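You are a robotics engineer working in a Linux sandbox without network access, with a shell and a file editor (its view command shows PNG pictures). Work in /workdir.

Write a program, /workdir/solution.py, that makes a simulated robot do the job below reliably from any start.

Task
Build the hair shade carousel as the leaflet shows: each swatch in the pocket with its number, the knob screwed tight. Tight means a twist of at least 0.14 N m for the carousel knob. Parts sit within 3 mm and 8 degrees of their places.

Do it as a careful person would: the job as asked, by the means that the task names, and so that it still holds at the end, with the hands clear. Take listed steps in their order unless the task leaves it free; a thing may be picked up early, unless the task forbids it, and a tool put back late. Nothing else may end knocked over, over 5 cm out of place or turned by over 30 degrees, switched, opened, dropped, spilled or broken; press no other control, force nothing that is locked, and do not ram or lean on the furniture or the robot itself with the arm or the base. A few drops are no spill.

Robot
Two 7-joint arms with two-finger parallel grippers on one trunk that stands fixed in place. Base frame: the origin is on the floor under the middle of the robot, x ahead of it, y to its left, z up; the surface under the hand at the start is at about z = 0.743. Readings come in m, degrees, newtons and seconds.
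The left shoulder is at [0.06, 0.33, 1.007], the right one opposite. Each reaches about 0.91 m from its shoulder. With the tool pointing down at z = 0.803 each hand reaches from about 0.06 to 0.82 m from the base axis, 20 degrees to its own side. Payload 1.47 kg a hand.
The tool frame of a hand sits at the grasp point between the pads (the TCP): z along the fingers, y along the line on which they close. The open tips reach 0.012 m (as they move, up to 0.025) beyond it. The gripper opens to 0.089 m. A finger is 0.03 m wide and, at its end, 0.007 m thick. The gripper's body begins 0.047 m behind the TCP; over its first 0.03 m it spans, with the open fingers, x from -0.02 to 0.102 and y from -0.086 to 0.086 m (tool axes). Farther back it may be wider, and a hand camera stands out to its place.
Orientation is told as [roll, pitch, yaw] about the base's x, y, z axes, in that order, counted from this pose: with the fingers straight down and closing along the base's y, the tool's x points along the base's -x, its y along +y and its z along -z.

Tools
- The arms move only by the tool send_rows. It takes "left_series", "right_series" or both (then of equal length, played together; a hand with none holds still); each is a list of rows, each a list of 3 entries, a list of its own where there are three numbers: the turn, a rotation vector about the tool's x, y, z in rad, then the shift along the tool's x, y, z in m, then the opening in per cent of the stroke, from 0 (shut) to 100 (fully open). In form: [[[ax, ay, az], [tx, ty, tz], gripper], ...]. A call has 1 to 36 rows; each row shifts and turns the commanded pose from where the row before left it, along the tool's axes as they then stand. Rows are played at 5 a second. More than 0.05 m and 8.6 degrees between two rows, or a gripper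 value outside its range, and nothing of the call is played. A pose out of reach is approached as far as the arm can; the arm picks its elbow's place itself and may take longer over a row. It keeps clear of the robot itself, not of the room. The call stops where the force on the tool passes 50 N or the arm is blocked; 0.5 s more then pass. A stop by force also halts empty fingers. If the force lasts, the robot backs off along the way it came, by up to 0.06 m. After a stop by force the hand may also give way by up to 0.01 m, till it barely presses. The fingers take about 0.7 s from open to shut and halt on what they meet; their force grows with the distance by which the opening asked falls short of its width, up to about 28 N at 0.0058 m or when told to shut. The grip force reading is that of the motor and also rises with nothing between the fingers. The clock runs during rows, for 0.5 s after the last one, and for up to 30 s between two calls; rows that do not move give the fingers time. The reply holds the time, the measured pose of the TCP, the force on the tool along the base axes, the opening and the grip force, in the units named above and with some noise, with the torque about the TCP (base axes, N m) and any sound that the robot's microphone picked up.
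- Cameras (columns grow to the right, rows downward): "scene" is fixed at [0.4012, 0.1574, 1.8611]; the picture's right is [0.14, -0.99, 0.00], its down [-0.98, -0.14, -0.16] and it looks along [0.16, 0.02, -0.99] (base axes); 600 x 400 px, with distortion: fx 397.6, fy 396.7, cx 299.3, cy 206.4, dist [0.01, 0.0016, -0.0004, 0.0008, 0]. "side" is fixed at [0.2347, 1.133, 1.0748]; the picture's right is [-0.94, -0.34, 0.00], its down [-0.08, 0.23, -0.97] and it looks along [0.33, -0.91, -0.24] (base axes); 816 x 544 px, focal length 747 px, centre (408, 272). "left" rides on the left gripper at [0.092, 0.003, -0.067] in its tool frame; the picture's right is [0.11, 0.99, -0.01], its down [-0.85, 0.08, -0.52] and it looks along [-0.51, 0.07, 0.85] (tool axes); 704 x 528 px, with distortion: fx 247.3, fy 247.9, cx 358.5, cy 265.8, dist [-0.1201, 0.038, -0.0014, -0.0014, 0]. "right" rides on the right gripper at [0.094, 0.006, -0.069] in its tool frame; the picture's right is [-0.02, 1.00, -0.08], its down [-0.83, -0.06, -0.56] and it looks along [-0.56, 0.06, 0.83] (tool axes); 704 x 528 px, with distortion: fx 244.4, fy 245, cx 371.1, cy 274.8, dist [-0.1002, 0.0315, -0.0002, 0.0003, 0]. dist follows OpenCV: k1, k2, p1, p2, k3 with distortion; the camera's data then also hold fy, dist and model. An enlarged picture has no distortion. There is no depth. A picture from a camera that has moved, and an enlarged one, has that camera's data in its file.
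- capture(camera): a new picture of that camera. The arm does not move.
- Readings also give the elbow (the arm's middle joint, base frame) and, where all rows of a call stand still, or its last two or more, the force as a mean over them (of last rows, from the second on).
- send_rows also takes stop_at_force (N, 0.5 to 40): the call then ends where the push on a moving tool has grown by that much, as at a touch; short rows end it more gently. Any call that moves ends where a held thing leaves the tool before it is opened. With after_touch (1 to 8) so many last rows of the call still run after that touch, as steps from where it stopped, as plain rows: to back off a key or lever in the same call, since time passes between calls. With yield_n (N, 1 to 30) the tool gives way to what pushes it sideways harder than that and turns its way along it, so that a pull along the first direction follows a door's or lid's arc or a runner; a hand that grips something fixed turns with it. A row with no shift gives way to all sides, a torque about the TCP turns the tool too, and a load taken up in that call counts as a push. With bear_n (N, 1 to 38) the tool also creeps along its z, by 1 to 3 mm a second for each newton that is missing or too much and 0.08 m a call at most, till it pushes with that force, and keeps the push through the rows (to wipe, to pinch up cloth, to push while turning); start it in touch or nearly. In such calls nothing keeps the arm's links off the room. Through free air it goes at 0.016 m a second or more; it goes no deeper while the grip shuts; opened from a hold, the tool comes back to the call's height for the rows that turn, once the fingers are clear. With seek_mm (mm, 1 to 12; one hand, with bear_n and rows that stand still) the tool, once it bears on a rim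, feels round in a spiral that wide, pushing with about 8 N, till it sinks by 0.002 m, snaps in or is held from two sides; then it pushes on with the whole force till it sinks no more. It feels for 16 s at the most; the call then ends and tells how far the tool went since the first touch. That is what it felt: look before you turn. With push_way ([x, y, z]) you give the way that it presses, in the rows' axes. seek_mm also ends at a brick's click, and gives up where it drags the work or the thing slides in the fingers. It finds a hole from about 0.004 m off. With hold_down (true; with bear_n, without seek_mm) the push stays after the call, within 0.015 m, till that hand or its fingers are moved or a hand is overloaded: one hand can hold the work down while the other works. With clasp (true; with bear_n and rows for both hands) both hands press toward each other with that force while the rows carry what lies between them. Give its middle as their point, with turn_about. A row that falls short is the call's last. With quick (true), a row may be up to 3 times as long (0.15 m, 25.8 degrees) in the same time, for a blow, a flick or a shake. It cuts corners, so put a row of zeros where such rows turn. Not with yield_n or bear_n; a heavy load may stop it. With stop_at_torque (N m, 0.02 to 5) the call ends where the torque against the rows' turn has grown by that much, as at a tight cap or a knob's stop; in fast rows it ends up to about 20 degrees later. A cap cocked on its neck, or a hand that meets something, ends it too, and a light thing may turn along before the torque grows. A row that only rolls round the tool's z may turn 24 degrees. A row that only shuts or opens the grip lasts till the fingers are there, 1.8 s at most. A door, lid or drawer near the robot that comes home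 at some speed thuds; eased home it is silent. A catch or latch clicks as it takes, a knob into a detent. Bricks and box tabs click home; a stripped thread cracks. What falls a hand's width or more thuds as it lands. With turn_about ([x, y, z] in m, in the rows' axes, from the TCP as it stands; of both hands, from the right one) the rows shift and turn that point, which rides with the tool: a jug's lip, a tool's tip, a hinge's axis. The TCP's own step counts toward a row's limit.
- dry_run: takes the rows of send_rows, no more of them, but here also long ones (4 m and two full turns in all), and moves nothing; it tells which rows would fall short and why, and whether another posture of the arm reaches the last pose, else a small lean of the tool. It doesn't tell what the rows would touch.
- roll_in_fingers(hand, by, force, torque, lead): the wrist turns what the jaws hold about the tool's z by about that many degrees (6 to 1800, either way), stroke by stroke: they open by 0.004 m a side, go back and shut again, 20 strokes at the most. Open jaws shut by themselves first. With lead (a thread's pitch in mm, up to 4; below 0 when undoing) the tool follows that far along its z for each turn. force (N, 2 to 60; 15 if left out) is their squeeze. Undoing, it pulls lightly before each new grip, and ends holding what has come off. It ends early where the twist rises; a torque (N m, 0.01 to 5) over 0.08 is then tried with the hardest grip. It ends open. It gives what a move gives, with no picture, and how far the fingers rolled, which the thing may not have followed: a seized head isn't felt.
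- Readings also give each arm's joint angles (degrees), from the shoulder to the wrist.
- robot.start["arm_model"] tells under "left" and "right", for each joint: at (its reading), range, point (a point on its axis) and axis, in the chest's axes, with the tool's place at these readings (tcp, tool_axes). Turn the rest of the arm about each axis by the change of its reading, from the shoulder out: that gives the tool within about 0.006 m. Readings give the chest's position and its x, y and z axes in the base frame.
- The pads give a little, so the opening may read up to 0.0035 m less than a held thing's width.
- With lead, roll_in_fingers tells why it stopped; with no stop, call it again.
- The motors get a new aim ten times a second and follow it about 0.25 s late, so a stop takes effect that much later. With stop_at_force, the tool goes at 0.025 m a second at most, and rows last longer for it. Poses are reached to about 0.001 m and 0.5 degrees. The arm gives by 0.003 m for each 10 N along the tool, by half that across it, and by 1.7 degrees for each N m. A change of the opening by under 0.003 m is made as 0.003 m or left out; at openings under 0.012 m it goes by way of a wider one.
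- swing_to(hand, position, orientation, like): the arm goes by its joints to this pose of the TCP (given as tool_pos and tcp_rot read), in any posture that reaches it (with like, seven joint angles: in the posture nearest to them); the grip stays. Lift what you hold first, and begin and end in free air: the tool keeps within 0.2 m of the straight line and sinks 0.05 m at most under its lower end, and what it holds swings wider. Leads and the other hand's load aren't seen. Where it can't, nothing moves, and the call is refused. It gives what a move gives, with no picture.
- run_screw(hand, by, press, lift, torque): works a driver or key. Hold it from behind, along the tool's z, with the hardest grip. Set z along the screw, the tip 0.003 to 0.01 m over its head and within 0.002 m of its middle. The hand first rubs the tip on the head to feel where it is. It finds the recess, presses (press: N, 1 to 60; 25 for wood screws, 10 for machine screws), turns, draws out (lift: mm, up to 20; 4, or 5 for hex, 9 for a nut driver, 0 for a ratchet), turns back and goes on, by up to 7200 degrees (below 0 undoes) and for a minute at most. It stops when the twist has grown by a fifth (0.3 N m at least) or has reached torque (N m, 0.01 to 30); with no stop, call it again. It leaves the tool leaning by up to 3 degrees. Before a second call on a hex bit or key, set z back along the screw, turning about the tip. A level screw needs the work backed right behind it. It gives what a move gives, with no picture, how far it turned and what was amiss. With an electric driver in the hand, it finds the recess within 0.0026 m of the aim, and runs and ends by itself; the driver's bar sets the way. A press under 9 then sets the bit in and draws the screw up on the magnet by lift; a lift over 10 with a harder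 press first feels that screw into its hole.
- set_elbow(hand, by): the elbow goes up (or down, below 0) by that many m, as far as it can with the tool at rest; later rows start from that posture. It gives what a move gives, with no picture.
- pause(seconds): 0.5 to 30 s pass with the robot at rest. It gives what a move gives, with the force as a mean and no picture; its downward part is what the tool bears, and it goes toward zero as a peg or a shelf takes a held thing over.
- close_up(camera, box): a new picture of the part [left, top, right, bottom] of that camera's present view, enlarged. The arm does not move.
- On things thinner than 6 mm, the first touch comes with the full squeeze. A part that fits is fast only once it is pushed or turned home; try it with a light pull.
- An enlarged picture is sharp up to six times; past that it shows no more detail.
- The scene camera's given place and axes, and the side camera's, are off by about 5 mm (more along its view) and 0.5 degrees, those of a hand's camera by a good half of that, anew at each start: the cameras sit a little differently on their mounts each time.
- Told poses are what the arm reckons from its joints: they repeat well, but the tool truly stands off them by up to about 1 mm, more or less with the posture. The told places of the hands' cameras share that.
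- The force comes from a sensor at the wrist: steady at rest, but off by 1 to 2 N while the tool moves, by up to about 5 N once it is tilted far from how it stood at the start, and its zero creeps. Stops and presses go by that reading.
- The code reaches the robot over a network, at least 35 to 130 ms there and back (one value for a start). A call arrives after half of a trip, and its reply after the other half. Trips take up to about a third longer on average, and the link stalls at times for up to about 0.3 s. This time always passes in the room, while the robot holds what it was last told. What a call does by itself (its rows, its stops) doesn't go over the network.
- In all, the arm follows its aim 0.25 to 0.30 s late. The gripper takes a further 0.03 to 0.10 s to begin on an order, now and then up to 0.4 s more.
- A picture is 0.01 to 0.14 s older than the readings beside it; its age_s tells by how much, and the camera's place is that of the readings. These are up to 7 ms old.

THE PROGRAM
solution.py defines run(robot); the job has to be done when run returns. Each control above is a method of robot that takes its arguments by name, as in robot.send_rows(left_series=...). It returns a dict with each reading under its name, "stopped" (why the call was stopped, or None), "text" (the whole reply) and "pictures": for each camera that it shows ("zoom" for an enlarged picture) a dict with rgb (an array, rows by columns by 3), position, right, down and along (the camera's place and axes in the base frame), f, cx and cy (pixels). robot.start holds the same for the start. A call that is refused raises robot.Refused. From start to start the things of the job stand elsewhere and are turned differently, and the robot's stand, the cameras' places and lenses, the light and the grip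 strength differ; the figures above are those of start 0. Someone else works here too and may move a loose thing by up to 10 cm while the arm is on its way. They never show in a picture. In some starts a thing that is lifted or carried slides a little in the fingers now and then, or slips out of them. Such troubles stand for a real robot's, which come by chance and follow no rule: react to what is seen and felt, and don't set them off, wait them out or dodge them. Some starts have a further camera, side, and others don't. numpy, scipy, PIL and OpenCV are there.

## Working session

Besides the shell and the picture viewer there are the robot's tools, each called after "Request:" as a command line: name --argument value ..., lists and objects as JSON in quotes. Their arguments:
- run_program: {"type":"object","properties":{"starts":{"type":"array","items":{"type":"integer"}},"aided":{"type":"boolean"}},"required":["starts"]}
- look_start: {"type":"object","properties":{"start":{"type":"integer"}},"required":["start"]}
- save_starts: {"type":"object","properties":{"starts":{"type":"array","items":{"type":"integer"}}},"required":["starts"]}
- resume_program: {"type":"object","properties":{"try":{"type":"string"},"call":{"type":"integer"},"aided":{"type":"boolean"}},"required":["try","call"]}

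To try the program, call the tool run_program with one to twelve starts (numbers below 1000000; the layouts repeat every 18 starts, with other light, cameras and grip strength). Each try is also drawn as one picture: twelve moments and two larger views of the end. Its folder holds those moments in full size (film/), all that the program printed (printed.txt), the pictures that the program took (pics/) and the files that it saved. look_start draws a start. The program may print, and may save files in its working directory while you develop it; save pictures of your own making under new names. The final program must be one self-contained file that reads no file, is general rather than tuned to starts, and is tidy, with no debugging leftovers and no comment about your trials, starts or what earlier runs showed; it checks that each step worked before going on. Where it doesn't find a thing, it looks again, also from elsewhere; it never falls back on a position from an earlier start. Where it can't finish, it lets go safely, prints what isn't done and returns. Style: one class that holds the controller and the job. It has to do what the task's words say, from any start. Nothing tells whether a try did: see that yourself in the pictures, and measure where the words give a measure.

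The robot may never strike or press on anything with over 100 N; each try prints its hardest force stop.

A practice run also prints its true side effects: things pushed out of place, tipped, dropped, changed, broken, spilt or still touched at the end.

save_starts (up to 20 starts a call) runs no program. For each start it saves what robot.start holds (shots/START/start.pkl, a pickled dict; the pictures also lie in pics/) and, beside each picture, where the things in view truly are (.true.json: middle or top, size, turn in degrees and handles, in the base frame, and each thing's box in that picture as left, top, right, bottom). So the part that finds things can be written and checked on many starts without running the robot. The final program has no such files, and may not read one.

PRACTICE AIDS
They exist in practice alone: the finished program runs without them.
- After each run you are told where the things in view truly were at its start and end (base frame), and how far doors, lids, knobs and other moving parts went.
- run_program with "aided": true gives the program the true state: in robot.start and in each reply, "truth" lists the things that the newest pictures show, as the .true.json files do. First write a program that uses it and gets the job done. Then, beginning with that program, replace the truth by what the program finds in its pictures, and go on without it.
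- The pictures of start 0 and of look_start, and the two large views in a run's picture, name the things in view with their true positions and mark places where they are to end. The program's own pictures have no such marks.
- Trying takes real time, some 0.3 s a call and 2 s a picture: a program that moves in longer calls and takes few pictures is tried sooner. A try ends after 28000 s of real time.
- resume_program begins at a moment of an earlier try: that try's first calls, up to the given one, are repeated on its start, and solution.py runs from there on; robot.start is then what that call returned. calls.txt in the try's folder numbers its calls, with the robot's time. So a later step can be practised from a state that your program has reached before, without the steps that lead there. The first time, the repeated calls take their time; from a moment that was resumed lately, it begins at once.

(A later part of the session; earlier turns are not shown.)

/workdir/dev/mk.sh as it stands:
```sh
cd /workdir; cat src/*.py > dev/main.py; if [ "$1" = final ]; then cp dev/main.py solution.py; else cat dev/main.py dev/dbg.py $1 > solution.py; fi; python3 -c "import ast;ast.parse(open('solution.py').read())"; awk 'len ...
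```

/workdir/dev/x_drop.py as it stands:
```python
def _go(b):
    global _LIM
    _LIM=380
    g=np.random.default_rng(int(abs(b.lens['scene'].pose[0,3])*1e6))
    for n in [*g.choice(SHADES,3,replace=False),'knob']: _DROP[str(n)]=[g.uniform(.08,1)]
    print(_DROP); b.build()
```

```bash
cd /workdir; cat src/5_motion.py
```

```text
    # ------------------------------------------------------------------ moving

    def call(self, control, **arguments):
        reply = getattr(self.robot, control)(**arguments)
        self.state.update(reply)
        return reply

    def tool(self, hand):
        """The measured pose of a hand's TCP."""
        pose = self.frame(self.state[f"{hand}_tool_pos"])
        turn = Rotation.from_euler("xyz", self.state[f"{hand}_tcp_rot"], degrees=True)
        pose[:3, :3] = turn.as_matrix() * (-1, 1, -1)
        return pose

    def tool_pose(self, position, heading, lean=0):
        """Fingers down, the camera's side facing the heading, the tips leaning that way."""
        return (self.frame(position, (0, 0, heading)) @ self.frame(turn=(0, -lean, 0))
                @ self.frame(turn=(180, 0, 0)))

    def outward(self, hand, position):
        return self.bearing(position - SHOULDER[hand])

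    def attitude(self, hand, tool):
        """The tool's spin, counted from having its camera outward, and its tilt from upright."""
        tilt = self.turn_between(-UP, tool[:3, 2])
        heading = self.bearing((self.frame(turn=-tilt) @ tool)[:3, 0])
        return (heading - self.outward(hand, tool[:3, 3]) + 180) % 360 - 180, tilt

    def in_reach(self, hand, tool):
        """Whether the wrist is neither too far out, too near, too straight nor too twisted."""
        x, y, z = self.apply(inv(tool), SHOULDER[hand])
        span = np.hypot(np.hypot(x, y) - WRIST_OFFSET, z + HAND_LENGTH)
        if not 0.2 < span < 0.638:
            return False
        wrist = self.apply(tool, (0, 0, -HAND_LENGTH)) - SHOULDER[hand]
        downward = np.cross(wrist, tool[:3, 2]) @ np.cross(UP, wrist) / norm(wrist[:2])
        bend = (np.arctan2(downward - WRIST_OFFSET, wrist @ tool[:3, 2])
                - np.arccos((span ** 2 + FOREARM ** 2 - UPPER_ARM ** 2) / (2 * span * FOREARM)))
        across_body = wrist[1] * np.sign(SHOULDER[hand][1]) < -0.45
        return (bend > 0.4 and wrist[0] > (0.24 if across_body else 0.11)
                and abs(self.attitude(hand, tool)[0]) <= MAX_SPIN)

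    def lowest_point(self, hand, tool):
        boxes = self.gripper_boxes(tool, self.state[f"{hand}_width"])
        if self.load and self.load.hand == hand:
            boxes += self.part_boxes(self.load.name, tool @ self.load.grip)
        return self.box_points(boxes)[:, 2].min()

    def aloft(self, hand, tool, extra=0):
        """The pose, raised if need be until the hand and its load are above all on the table."""
        tops = [self.top_of(*part) for part in self.where.items()]
        height = max([self.table + 0.097] + tops) + 0.015 + extra
        return self.raised(tool, max(0, height - self.lowest_point(hand, tool)))

    def top_of(self, name, pose):
        return self.box_points(self.part_boxes(name, pose))[:, 2].max()

    def path(self, hand, start, goal, step=0.027):
        """Poses along a straight line; the wrist turns the way that avoids its stop."""
        ends = []
        for pose in (start, goal):
            spin, tilt = self.attitude(hand, pose)
            ends.append(np.r_[pose[:3, 3], tilt, spin + self.outward(hand, pose[:3, 3])])
        change = ends[1] - ends[0]
        count = 1 + int(max(norm(change[:3]) / step, (norm(change[3:6]) + abs(change[6])) / 8))
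        return [self.frame(values[:3], values[3:6]) @ self.tool_pose((0, 0, 0), values[6])
                for values in np.linspace(*ends, count + 1)[1:]]

    def play(self, hand, poses, **options):
        """Sends the hand through the poses; returns why it stopped early, if it did."""
        steps = [inv(before) @ after for before, after in zip([self.aim[hand]] + poses, poses)]
        rows = [[np.radians(self.turn_of(step)).round(8).tolist(), step[:3, 3].round(8).tolist(),
                 float(100 * (self.opening[hand] / STROKE))] for step in steps]
        for first in range(0, len(rows), 36):
            series = {f"{hand}_series": rows[first:first + 36]}
            stopped = self.call("send_rows", **series, **options)["stopped"]
            if stopped:
                self.aim[hand] = self.tool(hand)
                return stopped
        self.aim[hand] = poses[-1]
        return None

    def settle(self, hand, poses):
        """Plays the poses, comes to rest and brings the reckoned aim in line with the arm."""
        stopped = self.play(hand, poses + poses[-1:] * 3)
        miss = inv(self.aim[hand]) @ self.tool(hand)
        arrived = not stopped and norm(miss[:3, 3]) < 0.0013 and norm(self.turn_of(miss)) < 1
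        share = 0.4 if arrived else 1
        self.aim[hand] = self.aim[hand] @ self.frame(share * miss[:3, 3],
                                                     share * self.turn_of(miss))
        self.check_load()
        if stopped and "left the tool" not in stopped:
            raise RuntimeError(f"the {hand} arm was {stopped}")
        return arrived

    def go(self, hand, goal, step=0.015):
        """Moves straight to a pose."""
        for _ in range(3):
            if self.settle(hand, self.path(hand, self.aim[hand], goal, step)):
                return
        raise RuntimeError(f"the {hand} hand does not get to its place")

    def travel(self, hand, goal):
        """Moves to a pose over the top of everything, once the other hand is out of the way."""
        for other in self.at_work - {hand}:
            self.park(other)
        self.at_work.add(hand)
        self.fly(hand, goal)

    def park(self, hand):
        self.fly(hand, self.parking_pose(hand))
        self.at_work.discard(hand)

    def parking_pose(self, hand):
        return self.tool_pose(PARKED[hand], self.outward(hand, PARKED[hand]))

    def fly(self, hand, goal):
        """Goes up, across and down to a pose; an arm that winds up on the way is unwound."""
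        end = self.aloft(hand, goal)
        descends = end[2, 3] - goal[2, 3] > 0.004
        if not self.cross(hand, end) or (descends and not self.load and self.is_wound_up(hand)):
            self.cross(hand, self.parking_pose(hand))
            self.call("swing_to", hand=hand, position=list(PARKED[hand]), like=list(PARKED_JOINTS),
                      orientation=[0, 0, self.outward(hand, PARKED[hand]) % 360 - 180])
            self.aim[hand] = self.tool(hand)
            self.cross(hand, end)
        if descends:
            if self.lower(hand, self.raised(goal, 0.003), 6, 0.005):
                raise RuntimeError(f"the {hand} hand met something on its way down")
            self.go(hand, goal)

    def cross(self, hand, end):
        """Goes up and across to a pose; tells whether the hand got there."""
        start = self.aloft(hand, self.aim[hand])
        across = [self.aloft(hand, pose) for pose in self.path(hand, start, end)]
        self.settle(hand, self.path(hand, self.aim[hand], start, 0.012) + across)
        miss = inv(end) @ self.tool(hand)
        return norm(miss[:3, 3]) < 0.01 and norm(self.turn_of(miss)) < 4

    def is_wound_up(self, hand):
        joints = self.state[f"{hand}_joint angles"]
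        return np.abs(joints[0:5:2]).max() > 115 or joints[5] < 0

    def lower(self, hand, goal, force, step):
        """Feels straight down to a pose; returns how far above it something stopped the hand."""
        short = 0.0
        if self.play(hand, self.path(hand, self.aim[hand], goal, step), stop_at_force=force):
            short = self.tool(hand)[2, 3] - goal[2, 3]
            self.aim[hand] = self.raised(goal, short)
        self.check_load()
        return short

    def set_opening(self, hand, width):
        width = min(width, STROKE)
        if width != self.opening[hand]:
            self.opening[hand] = width
            self.play(hand, [self.aim[hand]])
        if self.state[f"{hand}_width"] < width - 0.003:
            self.play(hand, [self.aim[hand]] * 4)

    def check_load(self):
        """Gives a held part up for lost once the fingers have closed on nothing."""
        if self.load and self.state[f"{self.load.hand}_width"] < EMPTY_GRIP:
            load, self.load = self.load, None
            self.last_seen[load.name] = self.middle(load.name, self.tool(load.hand) @ load.grip)
            raise RuntimeError(f"{self.title(load.name)} slipped out of the fingers")
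```

```bash
cd /workdir; cat src/6_measure.py
```

```text
    # ------------------------------------------------------------------ pictures

    def picture(self, camera, point, radius):
        """An enlarged picture that takes in a ball round the point."""
        lens = self.lens[camera]
        pose = self.tool(camera) @ lens.pose if camera in HANDS else lens.pose
        x, y, depth = self.apply(inv(pose), point)
        ray = np.array([x, y]) / max(depth, 0.01)
        squeeze = 1 + lens.barrel * min(ray @ ray, 1.0)
        spread = radius / max(depth, 0.01) * np.sqrt(1 + ray @ ray) * squeeze
        half = lens.size / 2 * np.clip(2 * lens.f * spread / lens.size[1], 1 / 6, 1)
        middle = np.clip(lens.centre + lens.f * ray * squeeze, half, lens.size - half)
        box = [int(round(value)) for value in (*middle - half, *middle + half)]
        reply = self.call("close_up", camera=camera, box=box)
        return self.view_of(camera, reply["pictures"]["zoom"])

    def view_of(self, camera, data):
        pose = np.eye(4)
        pose[:3] = np.stack([data[key] for key in ("right", "down", "along", "position")], 1)
        pose[:3, :3] = Rotation.from_matrix(pose[:3, :3]).as_matrix()
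        image = cv2.GaussianBlur(data["rgb"].astype(np.float32), (0, 0), 0.8)
        gripper, held = [], {}
        if camera in HANDS:
            gripper = self.gripper_boxes(self.tool(camera), self.state[f"{camera}_width"])
        if self.load:
            held = {self.load.name: self.tool(self.load.hand) @ self.load.grip}
        return SimpleNamespace(
            camera=camera, pose=pose, f=data["f"], centre=np.array([data["cx"], data["cy"]]) - 0.5,
            size=np.array(image.shape[1::-1]), barrel=data.get("dist", [0])[0], image=image,
            brass=self.brassiness(image), paper=image.min(2), slopes={}, gripper=gripper, held=held)

    def eye(self, view):
        """The camera's pose, with the measured error of its mount taken out."""
        return view.pose @ self.mount.get(view.camera, np.eye(4))

    def project(self, view, points, eye=None):
        seen = self.apply(inv(self.eye(view) if eye is None else eye), points)
        return view.centre + view.f * seen[..., :2] / np.maximum(seen[..., 2:], 1e-3)

    def pixel_size(self, view, point):
        return max(self.apply(inv(view.pose), point)[2], 0.02) / view.f

    @staticmethod
    def in_picture(view, pixels):
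        return ((pixels > 3) & (pixels < view.size - 4)).all(-1)

    @staticmethod
    def sample(image, pixels):
        grid = pixels.reshape(-1, pixels.shape[-2], 2).astype(np.float32)
        values = [cv2.remap(image, grid[row:row + 30000], None, cv2.INTER_LINEAR,
                            borderMode=cv2.BORDER_REPLICATE) for row in range(0, len(grid), 30000)]
        return np.concatenate(values).reshape(pixels.shape[:-1] + image.shape[2:])

    @staticmethod
    def level_grid(x_range, y_range, height, spacing):
        x, y = np.meshgrid(np.arange(*x_range, spacing), np.arange(*y_range, spacing),
                           indexing="ij")
        return np.stack([x, y, np.full_like(x, height)], -1)

    @staticmethod
    def peaks(scores, apart, count):
        """The indices of the highest local maxima, the best first."""
        found = np.argwhere((scores == ndimage.maximum_filter(scores, apart)) & (scores > 0))
        return [tuple(index) for index in found[np.argsort(-scores[tuple(found.T)])[:count]]]

    @staticmethod
    def brassiness(image):
        """How yellow each pixel is against the picture's prevailing grey."""
        red, green, blue = np.moveaxis(image / (np.median(image[::4, ::4], (0, 1)) + 1), -1, 0)
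        yellow = np.minimum(red, green)
        return (250 * np.clip((yellow - blue) / (yellow + 0.15), 0.06, 0.3)).astype(np.float32)

    # ------------------------------------------------------------------ measuring

    def visible_edges(self, name, pose, view, alone=False):
        """The edge samples of a part that neither the gripper nor a known part hides."""
        eye = self.eye(view)[:3, 3]
        edges = self.edges(name, self.apply(inv(pose), eye) / self.unit)
        edges[:, :3] *= self.unit
        boxes = view.gripper + ([] if name in BRASS else self.part_boxes(name, pose))
        for other, place in {**self.where, **view.held}.items():
            if other != name and not alone and norm(place[:3, 3] - pose[:3, 3]) < 0.2:
                boxes += self.part_boxes(other, place)
        return edges[~self.hidden(self.apply(pose, edges[:, :3]), eye, boxes)]

    def edge_pixels(self, view, edges):
        """Where edge samples lie in the picture, and the direction to their left."""
        pixels = self.project(view, edges[:, :3])
        along = self.project(view, edges[:, :3] + 1e-4 * edges[:, 3:6]) - pixels
        return pixels, along[:, ::-1] * (1, -1) / (norm(along, axis=1)[:, None] + 1e-12)

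    @staticmethod
    def gradients(view, blur):
        """The directions in which brightness and brassiness rise, shortened where it is faint."""
        blur = max(round(2 * blur) / 2, 0.7)
        if blur not in view.slopes:
            slopes = [np.stack(np.gradient(cv2.GaussianBlur(image, (0, 0), blur))[::-1], -1)
                      for image in (view.image.mean(2), view.brass)]
            view.slopes[blur] = np.dstack([
                slope / (norm(slope, axis=2, keepdims=True) + np.float32(2 / blur))
                for slope in slopes])
        return view.slopes[blur]

    def match_outline(self, name, pose, view, slopes, shifts, anywhere=False):
        """How well the part's outline suits the picture at each of the shifts from a pose."""
        edges = self.moved_edges(pose, self.visible_edges(name, pose, view, anywhere))
        edges = edges[::1 + len(edges) // 170]
        if len(edges) < 12:
            return np.zeros(shifts.shape[:-1])
        left, brass = self.edge_pixels(view, edges)[1], abs(edges[:, 6:]) == 2
        left = np.hstack([left * ~brass, left * brass])
        scores = []
        for row in shifts:
            pixels = self.project(view, row[:, None] + edges[:, :3])
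            agree = (self.sample(slopes, pixels) * left).sum(-1) * self.in_picture(view, pixels)
            scores.append(np.where(edges[:, 6], agree * np.sign(edges[:, 6]), abs(agree)).mean(1))
        return np.array(scores)

    def nearest_edges(self, view, pixels, left, contrast, reach):
        """The offset from each pixel to the most likely edge across it, and whether it has one."""
        steps = np.arange(-reach - 2, reach + 2.01, 0.5)
        across = pixels[:, None] + steps[:, None] * left[:, None]
        along = left[:, None, ::-1] * (-1, 1)
        colour, brass = (sum(self.sample(image, across + side * along) for side in (-1.5, 0, 1.5))
                         for image in (view.image, view.brass))
        profile = np.where(abs(contrast)[:, None, None] == 2, brass[..., None], colour) / 3
        change = profile[:, 2:] - profile[:, :-2]
        strength = norm(change, axis=2) * (change.sum(2) * contrast[:, None] >= 0)
        before, here, after = strength[:, :-2], strength[:, 1:-1], strength[:, 2:]
        steps = steps[2:-2]
        merit = ((here >= before) & (here > after)) * here ** 0.7
        merit = merit * np.exp(-0.75 * (steps / reach) ** 2)
        best = np.arange(len(pixels)), merit.argmax(1)
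        bend = np.minimum(before[best] - 2 * here[best] + after[best], -1e-6)
        offset = steps[best[1]] + 0.25 * (before[best] - after[best]) / bend
        found = (here[best] > 2.5) & (merit[best] > 0)
        return np.where(found, offset, 0), found

    def fit(self, name, guess, views, slack, reach=0.003, anchor=None):
        """Fits a part's edges to pictures; returns its pose and the share of edges that agree.

        slack tells how far off the guess may be: three shifts and three turns in the anchor's
        frame. Seven further values free the parts' size and the camera's mount as well, and the
        fit then corrects these.
        """
        slack = np.r_[slack, np.zeros(13 - len(slack))]
        free = np.flatnonzero(slack)
        anchor = self.frame(self.middle(name, guess)) if anchor is None else anchor
        camera = views[0].camera
        unit, mount = self.unit, self.mount.get(camera, np.eye(4))

        def unpack(values):
            values = values * slack
            pose = anchor @ self.frame(values[:3], values[3:6]) @ inv(anchor) @ guess
            return pose, unit * (1 + values[6]), mount @ self.frame(values[7:10], values[10:])

        def misses(values, matches):
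            pose, size, seat = unpack(values)
            return np.concatenate([
                ((self.project(view, self.apply(pose, points * size), view.pose @ seat) - pixels)
                 * left).sum(1) for view, points, pixels, left in matches])

        values = np.zeros(13)
        pixel = min(self.pixel_size(view, anchor[:3, 3]) for view in views)
        finest = 2 + (0.0007 / pixel if name in BRASS else 0)
        for span in [*np.geomspace(finest + reach / pixel, finest, 6), finest]:
            pose = unpack(values)[0]
            matches, expected = [], 0
            for view in views:
                edges = self.visible_edges(name, pose, view)
                pixels, left = self.edge_pixels(view, self.moved_edges(pose, edges))
                shown = self.in_picture(view, pixels)
                if shown.any():
                    offset, found = self.nearest_edges(view, pixels, left, edges[:, 6], span)
                    found &= shown
                    expected += shown.sum()
                    matches.append((view, edges[found, :3] / self.unit,
                                    (pixels + offset[:, None] * left)[found], left[found]))
            if sum(len(match[1]) for match in matches) < 15:
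                return guess, 0.0
            miss = misses(values, matches)
            slope = np.stack([1e3 * (misses(values + 1e-3 * np.eye(13)[index], matches) - miss)
                              for index in free], 1)
            step = np.zeros(len(free))
            for _ in range(8):
                weight = (4 / finest / (1 + (3 * (miss + slope @ step) / span) ** 2)) ** 2
                step = -np.linalg.solve(slope.T * weight @ slope + np.eye(len(free)),
                                        slope.T * weight @ miss + values[free])
            values[free] += step
            if slack[6:].any():
                self.unit, self.mount[camera] = unpack(values)[1:]
        return unpack(values)[0], (abs(miss + slope @ step) < 0.75 * finest).sum() / expected

    def middle(self, name, pose):
        """The point of a part that the cameras aim at."""
        height = {"foot": 12, "ring": 7, "wheel": 8, "knob": 12}.get(name, LABEL_CENTRE[2])
        return self.apply(pose, (0, 0, height * self.unit))

    # ------------------------------------------------------------------ reading numbers

    def number_templates(self):
        """The eight numbers as patterns of 27 x 19 samples, with zero mean and unit length."""
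        patterns = []
        for shade in SHADES:
            sheet = np.ones((190, 270), np.float32)
            outlines = [np.round(points / 0.07 + (134.5, 94.5)).astype(np.int32)
                        for points in self.lettering(shade)]
            sheet = cv2.GaussianBlur(cv2.fillPoly(sheet, outlines, 0), (0, 0), 5)
            pattern = cv2.resize(sheet, (27, 19), interpolation=cv2.INTER_AREA).ravel()
            patterns.append((pattern - pattern.mean()) / norm(pattern - pattern.mean()))
        return np.array(patterns)

    def print_grid(self, size, play):
        """The samples of a number's pattern in its own frame, with so many more on every side."""
        x, y = np.meshgrid(np.arange(-13 - play, 14 + play), np.arange(-9 - play, 10 + play))
        return np.stack([x, y, 0 * x], -1) * 0.7 * size * self.unit

    def read_print(self, view, grey, frames, size, play):
        """How like each number the print is in each frame, and where in the frame it fits best."""
        grid = self.print_grid(size, play)
        patches = self.sample(grey, self.project(view, [self.apply(at, grid) for at in frames]))
        patches = ndimage.gaussian_filter(patches, (0, 0.6, 0.6))
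        windows = sliding_window_view(patches, (19, 27), (1, 2)).reshape(len(frames), -1, 19 * 27)
        spread = (windows.std(2, keepdims=True) + 0.5) * np.sqrt(19 * 27)
        likeness = windows @ self.templates.T / spread
        row, column = np.divmod(likeness.argmax(1), 2 * play + 1)
        return likeness.max(1), grid[row + 9, column + 13]

    def read_wheel(self, pose, view):
        """How like each number the print beside each pocket is, be it dark or light."""
        frames = [pose @ self.frame(turn=(0, 0, 45 * index))
                  @ self.frame(np.array([85.4, 0, DISC_TOP]) * self.unit, (0, 0, 90))
                  for index in range(8)]
        grey = view.image.mean(2)
        return np.maximum(*(self.read_print(view, ink * grey, frames, 1.46, 2)[0]
                            for ink in (1, -1)))

    def is_shown(self, name, pose, view, agreement):
        """Whether a fit is to be believed; a swatch also has to show its own number."""
        if name not in SHADES:
            return agreement > (0.6 if name == "wheel" else 0.7)
        likeness = self.read_print(view, view.paper, [self.label_frame(pose, view)], 1, 1)[0][0]
        return SHADES[likeness.argmax()] == name and likeness.max() + agreement / 2 > 1.08

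    def label_frame(self, pose, view):
        """The frame of that label of a swatch which faces the camera."""
        side = 0 if (self.eye(view) - pose)[:3, 3] @ pose[:3, 0] > 0 else 180
        return (pose @ self.frame(turn=(0, 0, side))
                @ self.print_frame(np.array(LABEL_CENTRE) * self.unit))

    def match_label(self, shade, guess, view, span):
        """Shifts a swatch's guessed pose across the line of sight to where its number shows."""
        label, eye = self.label_frame(guess, view), self.eye(view)[:3, 3]
        expected = label[:3, 3] - eye
        facing = -label[:3, 2] @ expected / norm(expected)
        if facing < 0.12:
            return guess, 0.0
        play = int(span / (0.7 * self.unit * max(facing, 0.4)))
        grid = self.apply(label, self.print_grid(1, play))
        patch = cv2.GaussianBlur(self.sample(view.paper, self.project(view, grid)), (0, 0), 0.6)
        template = self.templates[SHADES.index(shade)].reshape(19, 27)
        likeness = cv2.matchTemplate(patch, template, cv2.TM_CCOEFF_NORMED)
        row, column = np.unravel_index(likeness.argmax(), likeness.shape)
        seen = grid[row + 9, column + 13] - eye
        return self.frame(seen * norm(expected) / norm(seen) - expected) @ guess, likeness.max()

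    def spot_labels(self, view, point, attitudes):
        """Looks for labels level with a point; returns a likely pose for each missing swatch."""
        eye = self.eye(view)[:3, 3]
        grid = self.level_grid(*(point[:2, None] + (-0.22, 0.22)), point[2], 0.7 * self.unit)
        pixels = self.project(view, grid)
        ink = cv2.morphologyEx(self.sample(view.paper, pixels), cv2.MORPH_BLACKHAT, np.ones((7, 7)))
        ink = cv2.GaussianBlur(ink ** 2 * self.in_picture(view, pixels), (0, 0), 7.5)
        label = self.print_frame(np.array(LABEL_CENTRE) * self.unit)
        prints = np.array(attitudes) @ self.print_frame((0, 0, 0))
        found = {}
        for index in self.peaks(ink, 9, 70):
            way = (eye - grid[index]) / norm(eye - grid[index])
            frames = self.frame(grid[index]) @ prints[prints[:, :3, 2] @ way > 0.2]
            if not len(frames):
                continue
            likeness, shifts = self.read_print(view, view.paper, frames, 1, 6)
            best = np.unravel_index(likeness.argmax(), likeness.shape)
            shade = SHADES[best[1]]
            if shade not in self.where and likeness[best] > found.get(shade, (0.58,))[0]:
                found[shade] = (likeness[best],
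                                frames[best[0]] @ self.frame(shifts[best]) @ inv(label))
        return {shade: pose for shade, (_, pose) in found.items()}
```

```bash
cd /workdir; cat src/7_shapes.py; cat dev/dbg.py; cat dev/s.sh dev/q.sh dev/p.sh
```

```text
    # ------------------------------------------------------------------ shapes
    # An edge sample is a row of point, tangent and contrast: 1 where the picture is brighter on
    # the tangent's left, 2 where it is more brassy there, below 0 for the reverse and 0 where it
    # may be either.

    def edges(self, name, eye):
        """The edges that a part shows to an eye, both in the part's own frame."""
        if name in SHADES:
            side = self.frame(turn=(0, 0, 0 if eye[0] > 0 else 180))
            label = side @ self.print_frame(LABEL_CENTRE)
            wide, high = LABEL_HALF_SIZE
            border = np.array([(-wide, -high), (wide, -high), (wide, high), (-wide, high)])
            found = [self.moved_edges(label, self.loop(points, 1.0))
                     for points in self.lettering(name) + [border]]
            found += [self.box_outline(box, eye, 0) for box in SWATCH_BOXES[:2]]
        elif name == "wheel":
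            found = [self.round_outline("hub", eye, -1), self.arc(BORE_RADIUS, 34, 24, -1)]
            border = self.line((72.14, -1.96, DISC_TOP), (96.62, -2.67, DISC_TOP), 6, -1)
            sector = np.vstack([
                self.arc(96.62, DISC_TOP, 10, -1, 19), self.arc(72.14, DISC_TOP, 8, 1, 19),
                self.moved_edges(self.frame(turn=(0, 0, 22.5)), border * (1, 1, 1, 1, 1, 1, -1)),
                self.moved_edges(self.frame(turn=(0, 0, -22.5)), border * (1, -1, 1, 1, -1, 1, 1))])
            for index in range(8):
                pocket = self.pocket_frame(index, 1)
                outline = self.box_outline(POCKET_BOX, self.apply(inv(pocket), eye), -1)
                found += [self.moved_edges(self.frame(turn=(0, 0, 45 * index)), sector),
                          self.moved_edges(pocket, outline)]
        elif name == "foot":
            found = [self.arc(*PROFILES["foot"][1], 90, 0), self.flanks(5.96, 36, 66, eye, 0),
                     self.flanks(4.09, 69, 79, eye, 0), self.arc(2.9, POST_TOP, 10, 0)]
        else:
            found = [self.round_outline(name, eye, 2)]
            radius, top = PROFILES[name][-1]
            if eye[2] > top:
                found.append(self.arc(BORE_RADIUS if name == "ring" else radius, top, 36, 0))
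            elif eye[2] < 0:
                found.append(self.arc(BORE_RADIUS if name == "ring" else 4.2, 0, 36, 0))
        return np.vstack(found)

    def round_outline(self, profile, eye, contrast):
        """The silhouette of a convex turned shape."""
        corners = np.array(PROFILES[profile], float)
        closed = np.vstack([(0, corners[0, 1]), corners, (0, corners[-1, 1])])
        steps = np.diff(closed, axis=0)
        widest = corners[corners[:, 0] == corners[:, 0].max()]
        found = [self.flanks(widest[0, 0], widest[0, 1], widest[-1, 1], eye, contrast)]
        for (radius, height), before, after in zip(corners, steps, steps[1:]):
            circle = self.arc(radius, height, int(40 + radius), contrast)
            out = circle[:, :2] @ eye[:2] / radius - radius
            below, above = (step[1] * out - step[0] * (eye[2] - height) > 0
                            for step in (before, after))
            circle[below, 6] *= -1
            found.append(circle[below != above])
        return np.vstack(found)

    def flanks(self, radius, low, high, eye, contrast):
        """The two straight sides of a cylinder's silhouette."""
        distance = norm(eye[:2])
        if distance < radius + 0.15 * abs(eye[2]):
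            return np.empty((0, 7))
        count = int(np.clip((high - low) * distance / norm(eye) / 1.5, 2, 8))
        found = []
        for side in (1, -1):
            angle = np.arctan2(eye[1], eye[0]) + side * np.arccos(radius / distance)
            x, y = radius * np.cos(angle), radius * np.sin(angle)
            found.append(self.line((x, y, low), (x, y, high), count, side * contrast))
        return np.vstack(found)

    def box_outline(self, box, eye, contrast):
        """The silhouette of a box."""
        (x0, y0, low), (x1, y1, high) = box
        corners = [(x0, y0), (x1, y0), (x1, y1), (x0, y1)]
        shown = [eye[1] < y0, eye[0] > x1, eye[1] > y1, eye[0] < x0]
        found = []
        for side, (start, end) in enumerate(zip(corners, corners[1:] + corners[:1])):
            sign = contrast if shown[side] else -contrast
            count = 7 if side % 2 else 4
            if shown[side] != (eye[2] < low):
                found.append(self.line((*start, low), (*end, low), count, sign))
            if shown[side] != (eye[2] > high):
                found.append(self.line((*start, high), (*end, high), count, -sign))
            if shown[side] != shown[side - 1] and norm(eye[:2]) > 0.4 * abs(eye[2]):
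                found.append(self.line((*start, low), (*start, high), 4, -sign))
        return np.vstack(found)

    @staticmethod
    def lettering(shade):
        """The outlines of a number, about the middle of its label."""
        size, baseline = TYPESETTING.get(shade, USUAL_TYPESETTING)
        advances = [3.565 if character == "." else 7.13 for character in shade]
        left = -0.235 - size * sum(advances) / 2
        outlines = []
        for character, advance in zip(shade, advances):
            for contour in GLYPHS[character].split("|"):
                points = np.array([pair.split(",") for pair in contour.split()], float) / 10
                outlines.append(0.995 * ((points - (0, 0.3)) * size + (left, baseline)))
            left += advance * size
        return outlines

    def print_frame(self, centre):
        """The frame of upright print that faces along x: x to its right and y up."""
        return self.frame(centre, (0, 0, 90)) @ self.frame(turn=(90, 0, 0))

    def pocket_frame(self, index, unit):
        """Where a seated swatch stands, in the wheel's frame."""
        place = np.array([POCKET_RADIUS, 0, DISC_TOP]) * unit
        return self.frame(turn=(0, 0, 45 * index)) @ self.frame(place)

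    def part_boxes(self, name, pose):
        """A part as boxes: (pose, low corner, high corner)."""
        if name in SHADES:
            return [(pose, *np.array(box) * self.unit) for box in SWATCH_BOXES]
        boxes = []
        for profile in ROUND_PARTS[name]:
            corners = np.array(PROFILES[profile]) * self.unit
            radius = corners[:, 0].max()
            heights = corners[corners[:, 0] > 0.7 * radius, 1]
            long, short = 0.96 * radius, 0.26 * radius
            boxes += [(pose @ self.frame(turn=(0, 0, turn)), np.array([-long, -short, heights[0]]),
                       np.array([long, short, heights[-1]])) for turn in range(0, 180, 30)]
        if name == "wheel":
            boxes += [(pose @ self.pocket_frame(index, self.unit),
                       *np.array(POCKET_BOX) * self.unit) for index in range(8)]
        return boxes

    def gripper_boxes(self, tool, width):
        """The gripper as boxes; its fingers draw back as they open."""
        boxes = [(tool, *np.array(box)) for box in BODY_BOXES]
        for turn in (0, 180):
            finger = (tool @ self.frame(turn=(0, 0, turn))
                      @ self.frame((0, width / 2, self.tip_length(width) - 0.025)))
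            boxes += [(finger, *np.array(box)) for box in FINGER_BOXES]
        return boxes

    @staticmethod
    def tip_length(width):
        """How far the fingertips reach beyond the TCP at an opening."""
        return np.sqrt(0.055 ** 2 - ((width - 0.018) / 2) ** 2) - 0.030

    def box_points(self, boxes, spacing=np.inf):
        """Points that fill the boxes; by default only their corners."""
        points = [np.empty((0, 3))]
        for pose, low, high in boxes:
            axes = [np.linspace(a, b, 2 + int((b - a) / spacing)) for a, b in zip(low, high)]
            points.append(self.apply(pose, np.stack(np.meshgrid(*axes), -1).reshape(-1, 3)))
        return np.vstack(points)

    def hidden(self, points, eye, boxes):
        """Which of the points one of the boxes hides from the eye."""
        covered = np.zeros(len(points), bool)
        skin = 0.002 / norm(eye - points, axis=1)
        for pose, low, high in boxes:
            start = self.apply(inv(pose), points)
            way = self.apply(inv(pose), eye) - start + 1e-12
            ends = np.stack([(low + 0.0002 - start) / way, (high - 0.0002 - start) / way])
            enters, leaves = ends.min(0).max(1), ends.max(0).min(1)
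            covered |= (leaves > np.maximum(enters, skin)) & (leaves < 1)
        return covered

    # ------------------------------------------------------------------ geometry

    @staticmethod
    def line(start, end, count, contrast):
        start, way = np.array(start, float), np.subtract(end, start)
        points = start + np.linspace(0.14, 0.86, count)[:, None] * way
        return np.hstack([points, np.tile([*way / norm(way), contrast], (count, 1))])

    @staticmethod
    def arc(radius, height, count, contrast, half_angle=180):
        angle = np.radians(half_angle) * ((2 * np.arange(count) + 1) / count - 1)
        cos, sin, one = np.cos(angle), np.sin(angle), np.ones(count)
        return np.stack([radius * cos, radius * sin, height * one, -sin, cos, 0 * one,
                         contrast * one], 1)

    @staticmethod
    def loop(corners, spacing):
        """Edge samples round a flat outline that is brighter on its left, without its corners."""
        closed = np.vstack([corners, corners[:1]])
        run = np.r_[0, np.cumsum(norm(np.diff(closed, axis=0), axis=1))]
        stations = np.arange(spacing / 2, run[-1], spacing)
        before, points, after = (
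            np.stack([np.interp((stations + shift) % run[-1], run, axis) for axis in closed.T], 1)
            for shift in (-0.4, 0, 0.4))
        chord = norm(after - before, axis=1)[:, None]
        samples = np.hstack([points, 0 * chord, (after - before) / chord, 0 * chord, chord / chord])
        return samples[chord[:, 0] > 0.76]

    def moved_edges(self, pose, edges):
        return np.hstack([self.apply(pose, edges[:, :3]), edges[:, 3:6] @ pose[:3, :3].T,
                          edges[:, 6:]])

    @staticmethod
    def frame(shift=(0, 0, 0), turn=(0, 0, 0)):
        pose = np.eye(4)
        pose[:3, :3] = cv2.Rodrigues(np.radians(np.array(turn, float)))[0]
        pose[:3, 3] = shift
        return pose

    @staticmethod
    def apply(pose, points):
        return np.asarray(points) @ pose[:3, :3].T + pose[:3, 3]

    @staticmethod
    def turn_of(pose):
        return Rotation.from_matrix(pose[:3, :3]).as_rotvec(degrees=True)

    @staticmethod
    def turn_between(first, second):
        """The shortest turn that takes one direction to another."""
        axis = np.cross(first, second)
        return axis / (norm(axis) + 1e-12) * np.degrees(np.arctan2(norm(axis), first @ second))

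    @staticmethod
    def tilt_of(pose):
        return np.degrees(np.arccos(np.clip(pose[2, 2], -1, 1)))

    @staticmethod
    def bearing(vector):
        return np.degrees(np.arctan2(vector[1], vector[0]))

    def raised(self, pose, height):
        return self.frame((0, 0, height)) @ pose


def run(robot):
    CarouselBuilder(robot).build()


# ---- development harness (not part of the program)
import pickle as _pk, traceback as _tb, time as _tm
np.set_printoptions(precision=1,suppress=True,linewidth=200)
_NM=dict(zip('black brown purple red orange gold beige cream'.split(),SHADES))
class Dbg(CarouselBuilder):
    def __init__(s,robot):
        s.log=[]; s.T={}; s.n=0; s.fits=[]; s.take(robot.start); s.snaps={}; s.bad=0
        for c in('scene','left','right'):
            if c not in robot.start['pictures']: robot.start['pictures'][c]=robot.capture(camera=c)['pictures'][c]; s.n+=1
        super().__init__(robot)
    def snap(s): return _pk.dumps({k:v for k,v in s.__dict__.items() if k not in('robot','state','templates','lens','scene','log','fits','snaps','last','T','n','bad')})
    def let_go(s):
        s.snaps[s.n]=s.snap()
        if len(s.log)>_LIM: raise SystemError('picture limit')
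        super().let_go()
    def take(s,r):
        for t in r.get('truth') or []:
            n=t['name'].split(); s.T[_NM.get(n[0]) or n[1]]=t
    def call(s,control,**a):
        s.n+=1; r=super().call(control,**a); s.take(r); s.last=r; _CALLS.append((s.n,control,{k:(len(v) if 'series' in k else v) for k,v in a.items()},{k:v for k,v in r.items() if k not in('pictures','text')}))
        for k in r:
            if 'out of reach' in k or 'sound' in k or 'hear' in k: print('  !!',s.n,k,r[k])
        if r['stopped'] and 'as was asked' not in r['stopped']: print('  stop',s.n,r['stopped'][:90])
        return r
    def picture(s,camera,point,radius):
        v=super().picture(camera,point,radius); v.id=len(s.log); p=dict(s.last['pictures']['zoom']); p['rgb']=cv2.imencode('.jpg',p['rgb'],[1,97,cv2.IMWRITE_JPEG_SAMPLING_FACTOR,cv2.IMWRITE_JPEG_SAMPLING_FACTOR_444])[1]
        s.log.append(dict(cam=camera,pic=p,n=s.n,truth=s.last.get('truth'),st={k:x for k,x in s.state.items() if k not in('pictures','truth','text','arm_model')},
            me=s.snap(),by=[f.name for f in _tb.extract_stack() if f.name not in('views','picture')][-1]))
        if len(s.log)>_LIM+10: raise SystemError('picture limit')
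        return v
    def vs(s,name,pose):
        t=s.T.get(name); o=f"{pose[:3,3]*1000} tilt {np.degrees(np.arccos(np.clip(pose[2,2],-1,1))):.1f}"
        if t:
            h={'foot':40.3,'ring':5.15,'wheel':17,'knob':11}.get(name,41); o+=f" ERR {(s.apply(pose,(0,0,h*s.unit))-t['centre'])*1000} ttilt {t['tilt']}"
        return o
    def fit(s,name,guess,views,*a,**k):
        p,q=super().fit(name,guess,views,*a,**k); s.fits.append((name,[v.id for v in views],guess,p,q))
        if _tb.extract_stack()[-2].name!='best_fit': print(f"  fit {name} v{[v.id for v in views]} {s.log[views[0].id]['by']} q{q:.2f}",s.vs(name,p))
        else: s.fits.pop()
        return p,q
    def best_fit(s,name,point,views,fallen):
        r=super().best_fit(name,point,views,fallen); s.fits.append((name,[v.id for v in views],r[0],r[0],r[1]))
        print(f"  fit {name} v{[v.id for v in views]} best{int(fallen)} q{r[1]:.2f}",s.vs(name,r[0])); return r
    def sight_load(s):
        g=s.load.grip; super().sight_load(); h=s.load.grip; n=s.load.name
        d=(s.middle(n,h)-s.middle(n,g))*1000; t=s.turn_of(h@inv(g))
        if norm(d)>2.5: print('  SLID',n,d,t)
    def play(s,hand,poses,**o):
        if s.load and _DROP.get(s.load.name) and len(poses)>12 and not o:
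            k=int(_DROP[s.load.name].pop(0)*(len(poses)-3)); super().play(hand,poses[:k]); print('  FORCED DROP',s.load.name,s.aim[hand][:3,3]*1000)
            s.opening[hand]=.06; super().play(hand,[s.aim[hand]]*5); s.opening[hand]=0; super().play(hand,[s.aim[hand]]*6); return 'the held thing left the tool'
        return super().play(hand,poses,**o)
    def calibrate(s,hand):
        super().calibrate(hand); print('  cal',hand,round(s.unit*1000,4),s.T.get('wheel',{}).get('size'),s.mount[hand][:3,3]*1000,s.turn_of(s.mount[hand]).round(2).tolist(),[int(s.pocket_of[k]) for k in SHADES])
    def persist(s,step,*a):
        if not(a and (a[0] in s.fitted or step.__name__=='locate' and a[0] in s.where)): print('STEP',step.__name__,*a,'call',s.n,'t',s.state['time'],'cpu',round(_tm.process_time()))
        return super().persist(step,*a)
    def lower(s,hand,*a):
        r=super().lower(hand,*a); print(f"  lower {s.n} left {r*1000:.1f} F",s.state[hand+'_force'],'w',s.state[hand+'_width']); return r
    def plan_grip(s,name,*a):
        r=super().plan_grip(name,*a)
        if r and _tb.extract_stack()[-2].name=='pick_up': sp,t=s.attitude(r[0],r[1]); print('  plan',name,r[0],'spin',round(sp),'lean',round(norm(t)),(inv(s.where[name])@r[1])[:3,3]*1000)
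        return r
    def twist_home(s,hand,*a):
        n=s.n; r=super().twist_home(hand,*a); print('  twist',r,'steps',s.n-n,s.state[hand+'_grasp_force']); return r
    def scan(s,name,guess,view,span,*a):
        r=super().scan(name,guess,view,span,*a)
        return r
def run(robot):
    b=Dbg(robot)
    try: _go(b)
    except SystemError as e: print('ABORT',e)
    except Exception: print('CRASH',_tb.format_exc()[-900:])
    _pk.dump(_CALLS,open('calls.pkl','wb'))
    _pk.dump(b.snaps,open('snaps.pkl','wb'))
    _pk.dump((b.log,b.fits),open('log.pkl','wb'))
    print('\n'*3000)
_LIM=190; _CALLS=[]; _DROP={}
def _go(b): b.build()
# s.sh RUN : setbacks of every start of a run
for d in /workdir/runs/$(printf %03d $1)_*; do echo "== $d pics $(ls $d/pics/*.png 2>/dev/null | wc -l)"; grep -E 'STEP|Setback|Not done|is built|ABORT|CRASH|Error|!!|left the tool' $d/printed.txt | awk '/^STEP/{s=$0;next}{if(s){print s;s=""};print}' | cut -c1-${2:-130} | uniq -c | sed 's/^ *1 //'; done
# q.sh RUN START : short story of a run
grep -E 'STEP|Setback|Not done|is built|ABORT|CRASH|Error|!!|FORCED|plan |best|look_again' /workdir/runs/$(printf %03d $1)_start$2/printed.txt | sed -E 's/ v\[([0-9]+)[^]]*\]/ v\1/; s/ +/ /g; s/Setback/SB/; s/ t [0-9.]+ cpu.*//; s/is not where it was expected/NOTTHERE/; s/out of reach, approached as far as the arm can//' | awk '/^STEP/{if(f)printf "%s",b; b="";f=0} /SB|ABORT|CRASH|Not done/{f=1} {b=b $0 "\n"} END{if(f)printf "%s",b}' | cut -c1-${3:-110}
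grep -v '^$' /workdir/runs/$(printf %03d $1)_start$2/printed.txt | cut -c1-${3:-150}
```

```bash
cd /workdir; cp -r src dev/src_v3; sh dev/mk.sh dev/x_drop.py
```

```text
1650 dev/main.py
```

Request:
run_program --starts '[18,20,23,24]' --aided true

```text
start 18: the program ran to its end; ended at 4662 s after 1765 calls; force stops 0; side effects: none; picture: runs/022_start18/film.png
truly, at the start (base frame, m): carousel foot middle [0.56, 0.232, 0.784], turned 13.0 degrees; bearing ring middle [0.533, 0.613, 0.753], turned -144.0 degrees; shade wheel middle [0.67, 0.604, 0.765], turned -170.0 degrees; black hair swatch middle [0.607, -0.158, 0.789], turned 109.0 degrees; brown hair swatch middle [0.516, -0.047, 0.789], turned -75.0 degrees; purple hair swatch middle [0.611, -0.012, 0.789], turned 83.0 degrees; red hair swatch middle [0.562, -0.091, 0.789], turned 98.0 degrees; orange hair swatch middle [0.622, -0.116, 0.789], turned 121.0 degrees; gold hair swatch middle [0.687, -0.046, 0.789], turned 98.0 degrees; beige hair swatch middle [0.513, -0.147, 0.789], turned 94.0 degrees; cream hair swatch middle [0.734, -0.133, 0.789], turned 103.0 degrees; carousel knob middle [0.595, 0.496, 0.759], turned 15.0 degrees; swatch tray middle [0.615, -0.087, 0.753], turned -79.0 degrees
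truly, at the end (base frame, m): carousel foot middle [0.404, 0.131, 0.784], turned -16.0 degrees; bearing ring middle [0.404, 0.131, 0.772], turned 152.0 degrees; shade wheel middle [0.404, 0.13, 0.794], turned 152.0 degrees; black hair swatch middle [0.433, 0.185, 0.824], turned -28.0 degrees; brown hair swatch middle [0.386, 0.19, 0.824], turned 17.0 degrees; purple hair swatch middle [0.349, 0.159, 0.824], turned 62.0 degrees; red hair swatch middle [0.328, -0.135, 0.748], turned 153.0 degrees; orange hair swatch middle [0.651, -0.082, 0.759], turned 81.0 degrees; gold hair swatch middle [0.687, -0.046, 0.789], turned 98.0 degrees; beige hair swatch middle [0.513, -0.146, 0.789], turned 94.0 degrees; cream hair swatch middle [0.734, -0.133, 0.789], turned 103.0 degrees; carousel knob middle [0.404, 0.131, 0.823], turned -43.0 degrees; swatch tray middle [0.615, -0.087, 0.753], turned -79.0 degrees

start 20: the program ran to its end; ended at 2973 s after 1118 calls; force stops 0; side effects: none; picture: runs/022_start20/film.png
truly, at the start (base frame, m): carousel foot middle [0.682, 0.179, 0.774], turned 61.0 degrees; bearing ring middle [0.664, 0.617, 0.744], turned -105.0 degrees; shade wheel middle [0.74, 0.508, 0.756], turned 29.0 degrees; black hair swatch middle [0.752, -0.14, 0.779], turned 100.0 degrees; brown hair swatch middle [0.824, -0.196, 0.779], turned -75.0 degrees; purple hair swatch middle [0.595, -0.163, 0.779], turned 104.0 degrees; red hair swatch middle [0.66, -0.113, 0.779], turned -74.0 degrees; orange hair swatch middle [0.69, -0.194, 0.779], turned 100.0 degrees; gold hair swatch middle [0.584, -0.076, 0.779], turned -70.0 degrees; beige hair swatch middle [0.72, -0.068, 0.779], turned 98.0 degrees; cream hair swatch middle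 [0.787, -0.102, 0.779], turned -71.0 degrees; carousel knob middle [0.605, 0.544, 0.75], turned 75.0 degrees
truly, at the end (base frame, m): carousel foot middle [0.433, 0.123, 0.774], turned 27.0 degrees; bearing ring middle [0.432, 0.123, 0.763], turned -111.0 degrees; shade wheel middle [0.432, 0.123, 0.785], turned -1.0 degrees; black hair swatch middle [0.431, 0.062, 0.814], turned 179.0 degrees; brown hair swatch middle [0.474, 0.078, 0.814], turned 43.0 degrees; purple hair swatch middle [0.493, 0.122, 0.814], turned 89.0 degrees; red hair swatch middle [0.477, 0.165, 0.814], turned -46.0 degrees; orange hair swatch middle [0.434, 0.184, 0.814], turned 178.0 degrees; gold hair swatch middle [0.341, 0.199, 0.739], turned -32.0 degrees; beige hair swatch middle [0.371, 0.125, 0.814], turned 89.0 degrees; cream hair swatch middle [0.388, 0.081, 0.814], turned -46.0 degrees; carousel knob middle [0.433, 0.123, 0.813], turned 123.0 degrees

start 23: the program ran to its end; ended at 2586 s after 951 calls; force stops 0; side effects: none; picture: runs/022_start23/film.png
truly, at the start (base frame, m): carousel foot middle [0.667, 0.086, 0.784], turned 55.0 degrees; bearing ring middle [0.641, 0.41, 0.752], turned 17.0 degrees; shade wheel middle [0.792, 0.418, 0.764], turned -147.0 degrees; black hair swatch middle [0.603, -0.248, 0.789], turned -97.0 degrees; brown hair swatch middle [0.577, -0.156, 0.789], turned 107.0 degrees; purple hair swatch middle [0.722, -0.243, 0.789], turned 88.0 degrees; red hair swatch middle [0.776, -0.317, 0.789], turned -87.0 degrees; orange hair swatch middle [0.773, -0.204, 0.789], turned -97.0 degrees; gold hair swatch middle [0.655, -0.29, 0.789], turned -93.0 degrees; beige hair swatch middle [0.706, -0.159, 0.789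], turned -82.0 degrees; cream hair swatch middle [0.674, -0.18, 0.789], turned -81.0 degrees; carousel knob middle [0.677, 0.329, 0.758], turned -43.0 degrees; swatch tray middle [0.693, -0.216, 0.752], turned -92.0 degrees
truly, at the end (base frame, m): carousel foot middle [0.454, 0.12, 0.784], turned 53.0 degrees; bearing ring middle [0.454, 0.12, 0.772], turned -26.0 degrees; shade wheel middle [0.454, 0.12, 0.794], turned 160.0 degrees; black hair swatch middle [0.475, 0.178, 0.824], turned -20.0 degrees; brown hair swatch middle [0.427, 0.176, 0.824], turned -155.0 degrees; purple hair swatch middle [0.395, 0.141, 0.824], turned 70.0 degrees; red hair swatch middle [0.398, 0.093, 0.824], turned -65.0 degrees; orange hair swatch middle [0.433, 0.061, 0.824], turned 160.0 degrees; gold hair swatch middle [0.48, 0.064, 0.824], turned -155.0 degrees; beige hair swatch middle [0.512, 0.099, 0.824], turned -110.0 degrees; cream hair swatch middle [0.51, 0.146, 0.824], turned -64.0 degrees; carousel knob middle [0.454, 0.12, 0.823], turned -85.0 degrees

start 24: the program ran to its end; ended at 3676 s after 1293 calls; force stops 0; side effects: shade right is still touched; shade was dropped, not set down; picture: runs/022_start24/film.png
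truly, at the start (base frame, m): carousel foot middle [0.604, 0.125, 0.776], turned -123.0 degrees; bearing ring middle [0.462, 0.505, 0.745], turned -3.0 degrees; shade wheel middle [0.611, 0.445, 0.757], turned 110.0 degrees; black hair swatch middle [0.514, -0.164, 0.782], turned 98.0 degrees; brown hair swatch middle [0.712, -0.07, 0.782], turned -100.0 degrees; purple hair swatch middle [0.579, -0.106, 0.782], turned 104.0 degrees; red hair swatch middle [0.614, -0.186, 0.782], turned 83.0 degrees; orange hair swatch middle [0.663, -0.17, 0.782], turned 97.0 degrees; gold hair swatch middle [0.646, -0.071, 0.782], turned 107.0 degrees; beige hair swatch middle [0.734, -0.168, 0.782], turned -88.0 degrees; cream hair swatch middle [0.527, -0.049, 0.782], turned 91.0 degrees; carousel knob middle [0.472, 0.415, 0.751], turned 104.0 degrees; swatch tray middle [0.63, -0.123, 0.745], turned -89.0 degrees
truly, at the end (base frame, m): carousel foot middle [0.408, 0.119, 0.776], turned -128.0 degrees; bearing ring middle [0.408, 0.12, 0.765], turned -131.0 degrees; shade wheel middle [0.408, 0.119, 0.787], turned 59.0 degrees; black hair swatch middle [0.463, 0.087, 0.818], turned 59.0 degrees; brown hair swatch middle [0.469, 0.135, 0.818], turned -76.0 degrees; purple hair swatch middle [0.441, 0.173, 0.818], turned 149.0 degrees; red hair swatch middle [0.531, 0.012, 0.74], turned 85.0 degrees; orange hair swatch middle [0.354, 0.152, 0.818], turned 59.0 degrees; gold hair swatch middle [0.347, 0.103, 0.818], turned -76.0 degrees; beige hair swatch middle [0.376, 0.065, 0.818], turned 150.0 degrees; cream hair swatch middle [0.424, 0.058, 0.818], turned -166.0 degrees; carousel knob middle [0.408, 0.119, 0.817], turned -8.0 degrees; swatch tray middle [0.63, -0.123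, 0.745], turned -89.0 degrees; shade carousel leaflet middle [0.908, 0.136, 0.868], turned -87.0 degrees; carousel tray middle [0.576, 0.435, 0.741], turned -100.0 degrees
```

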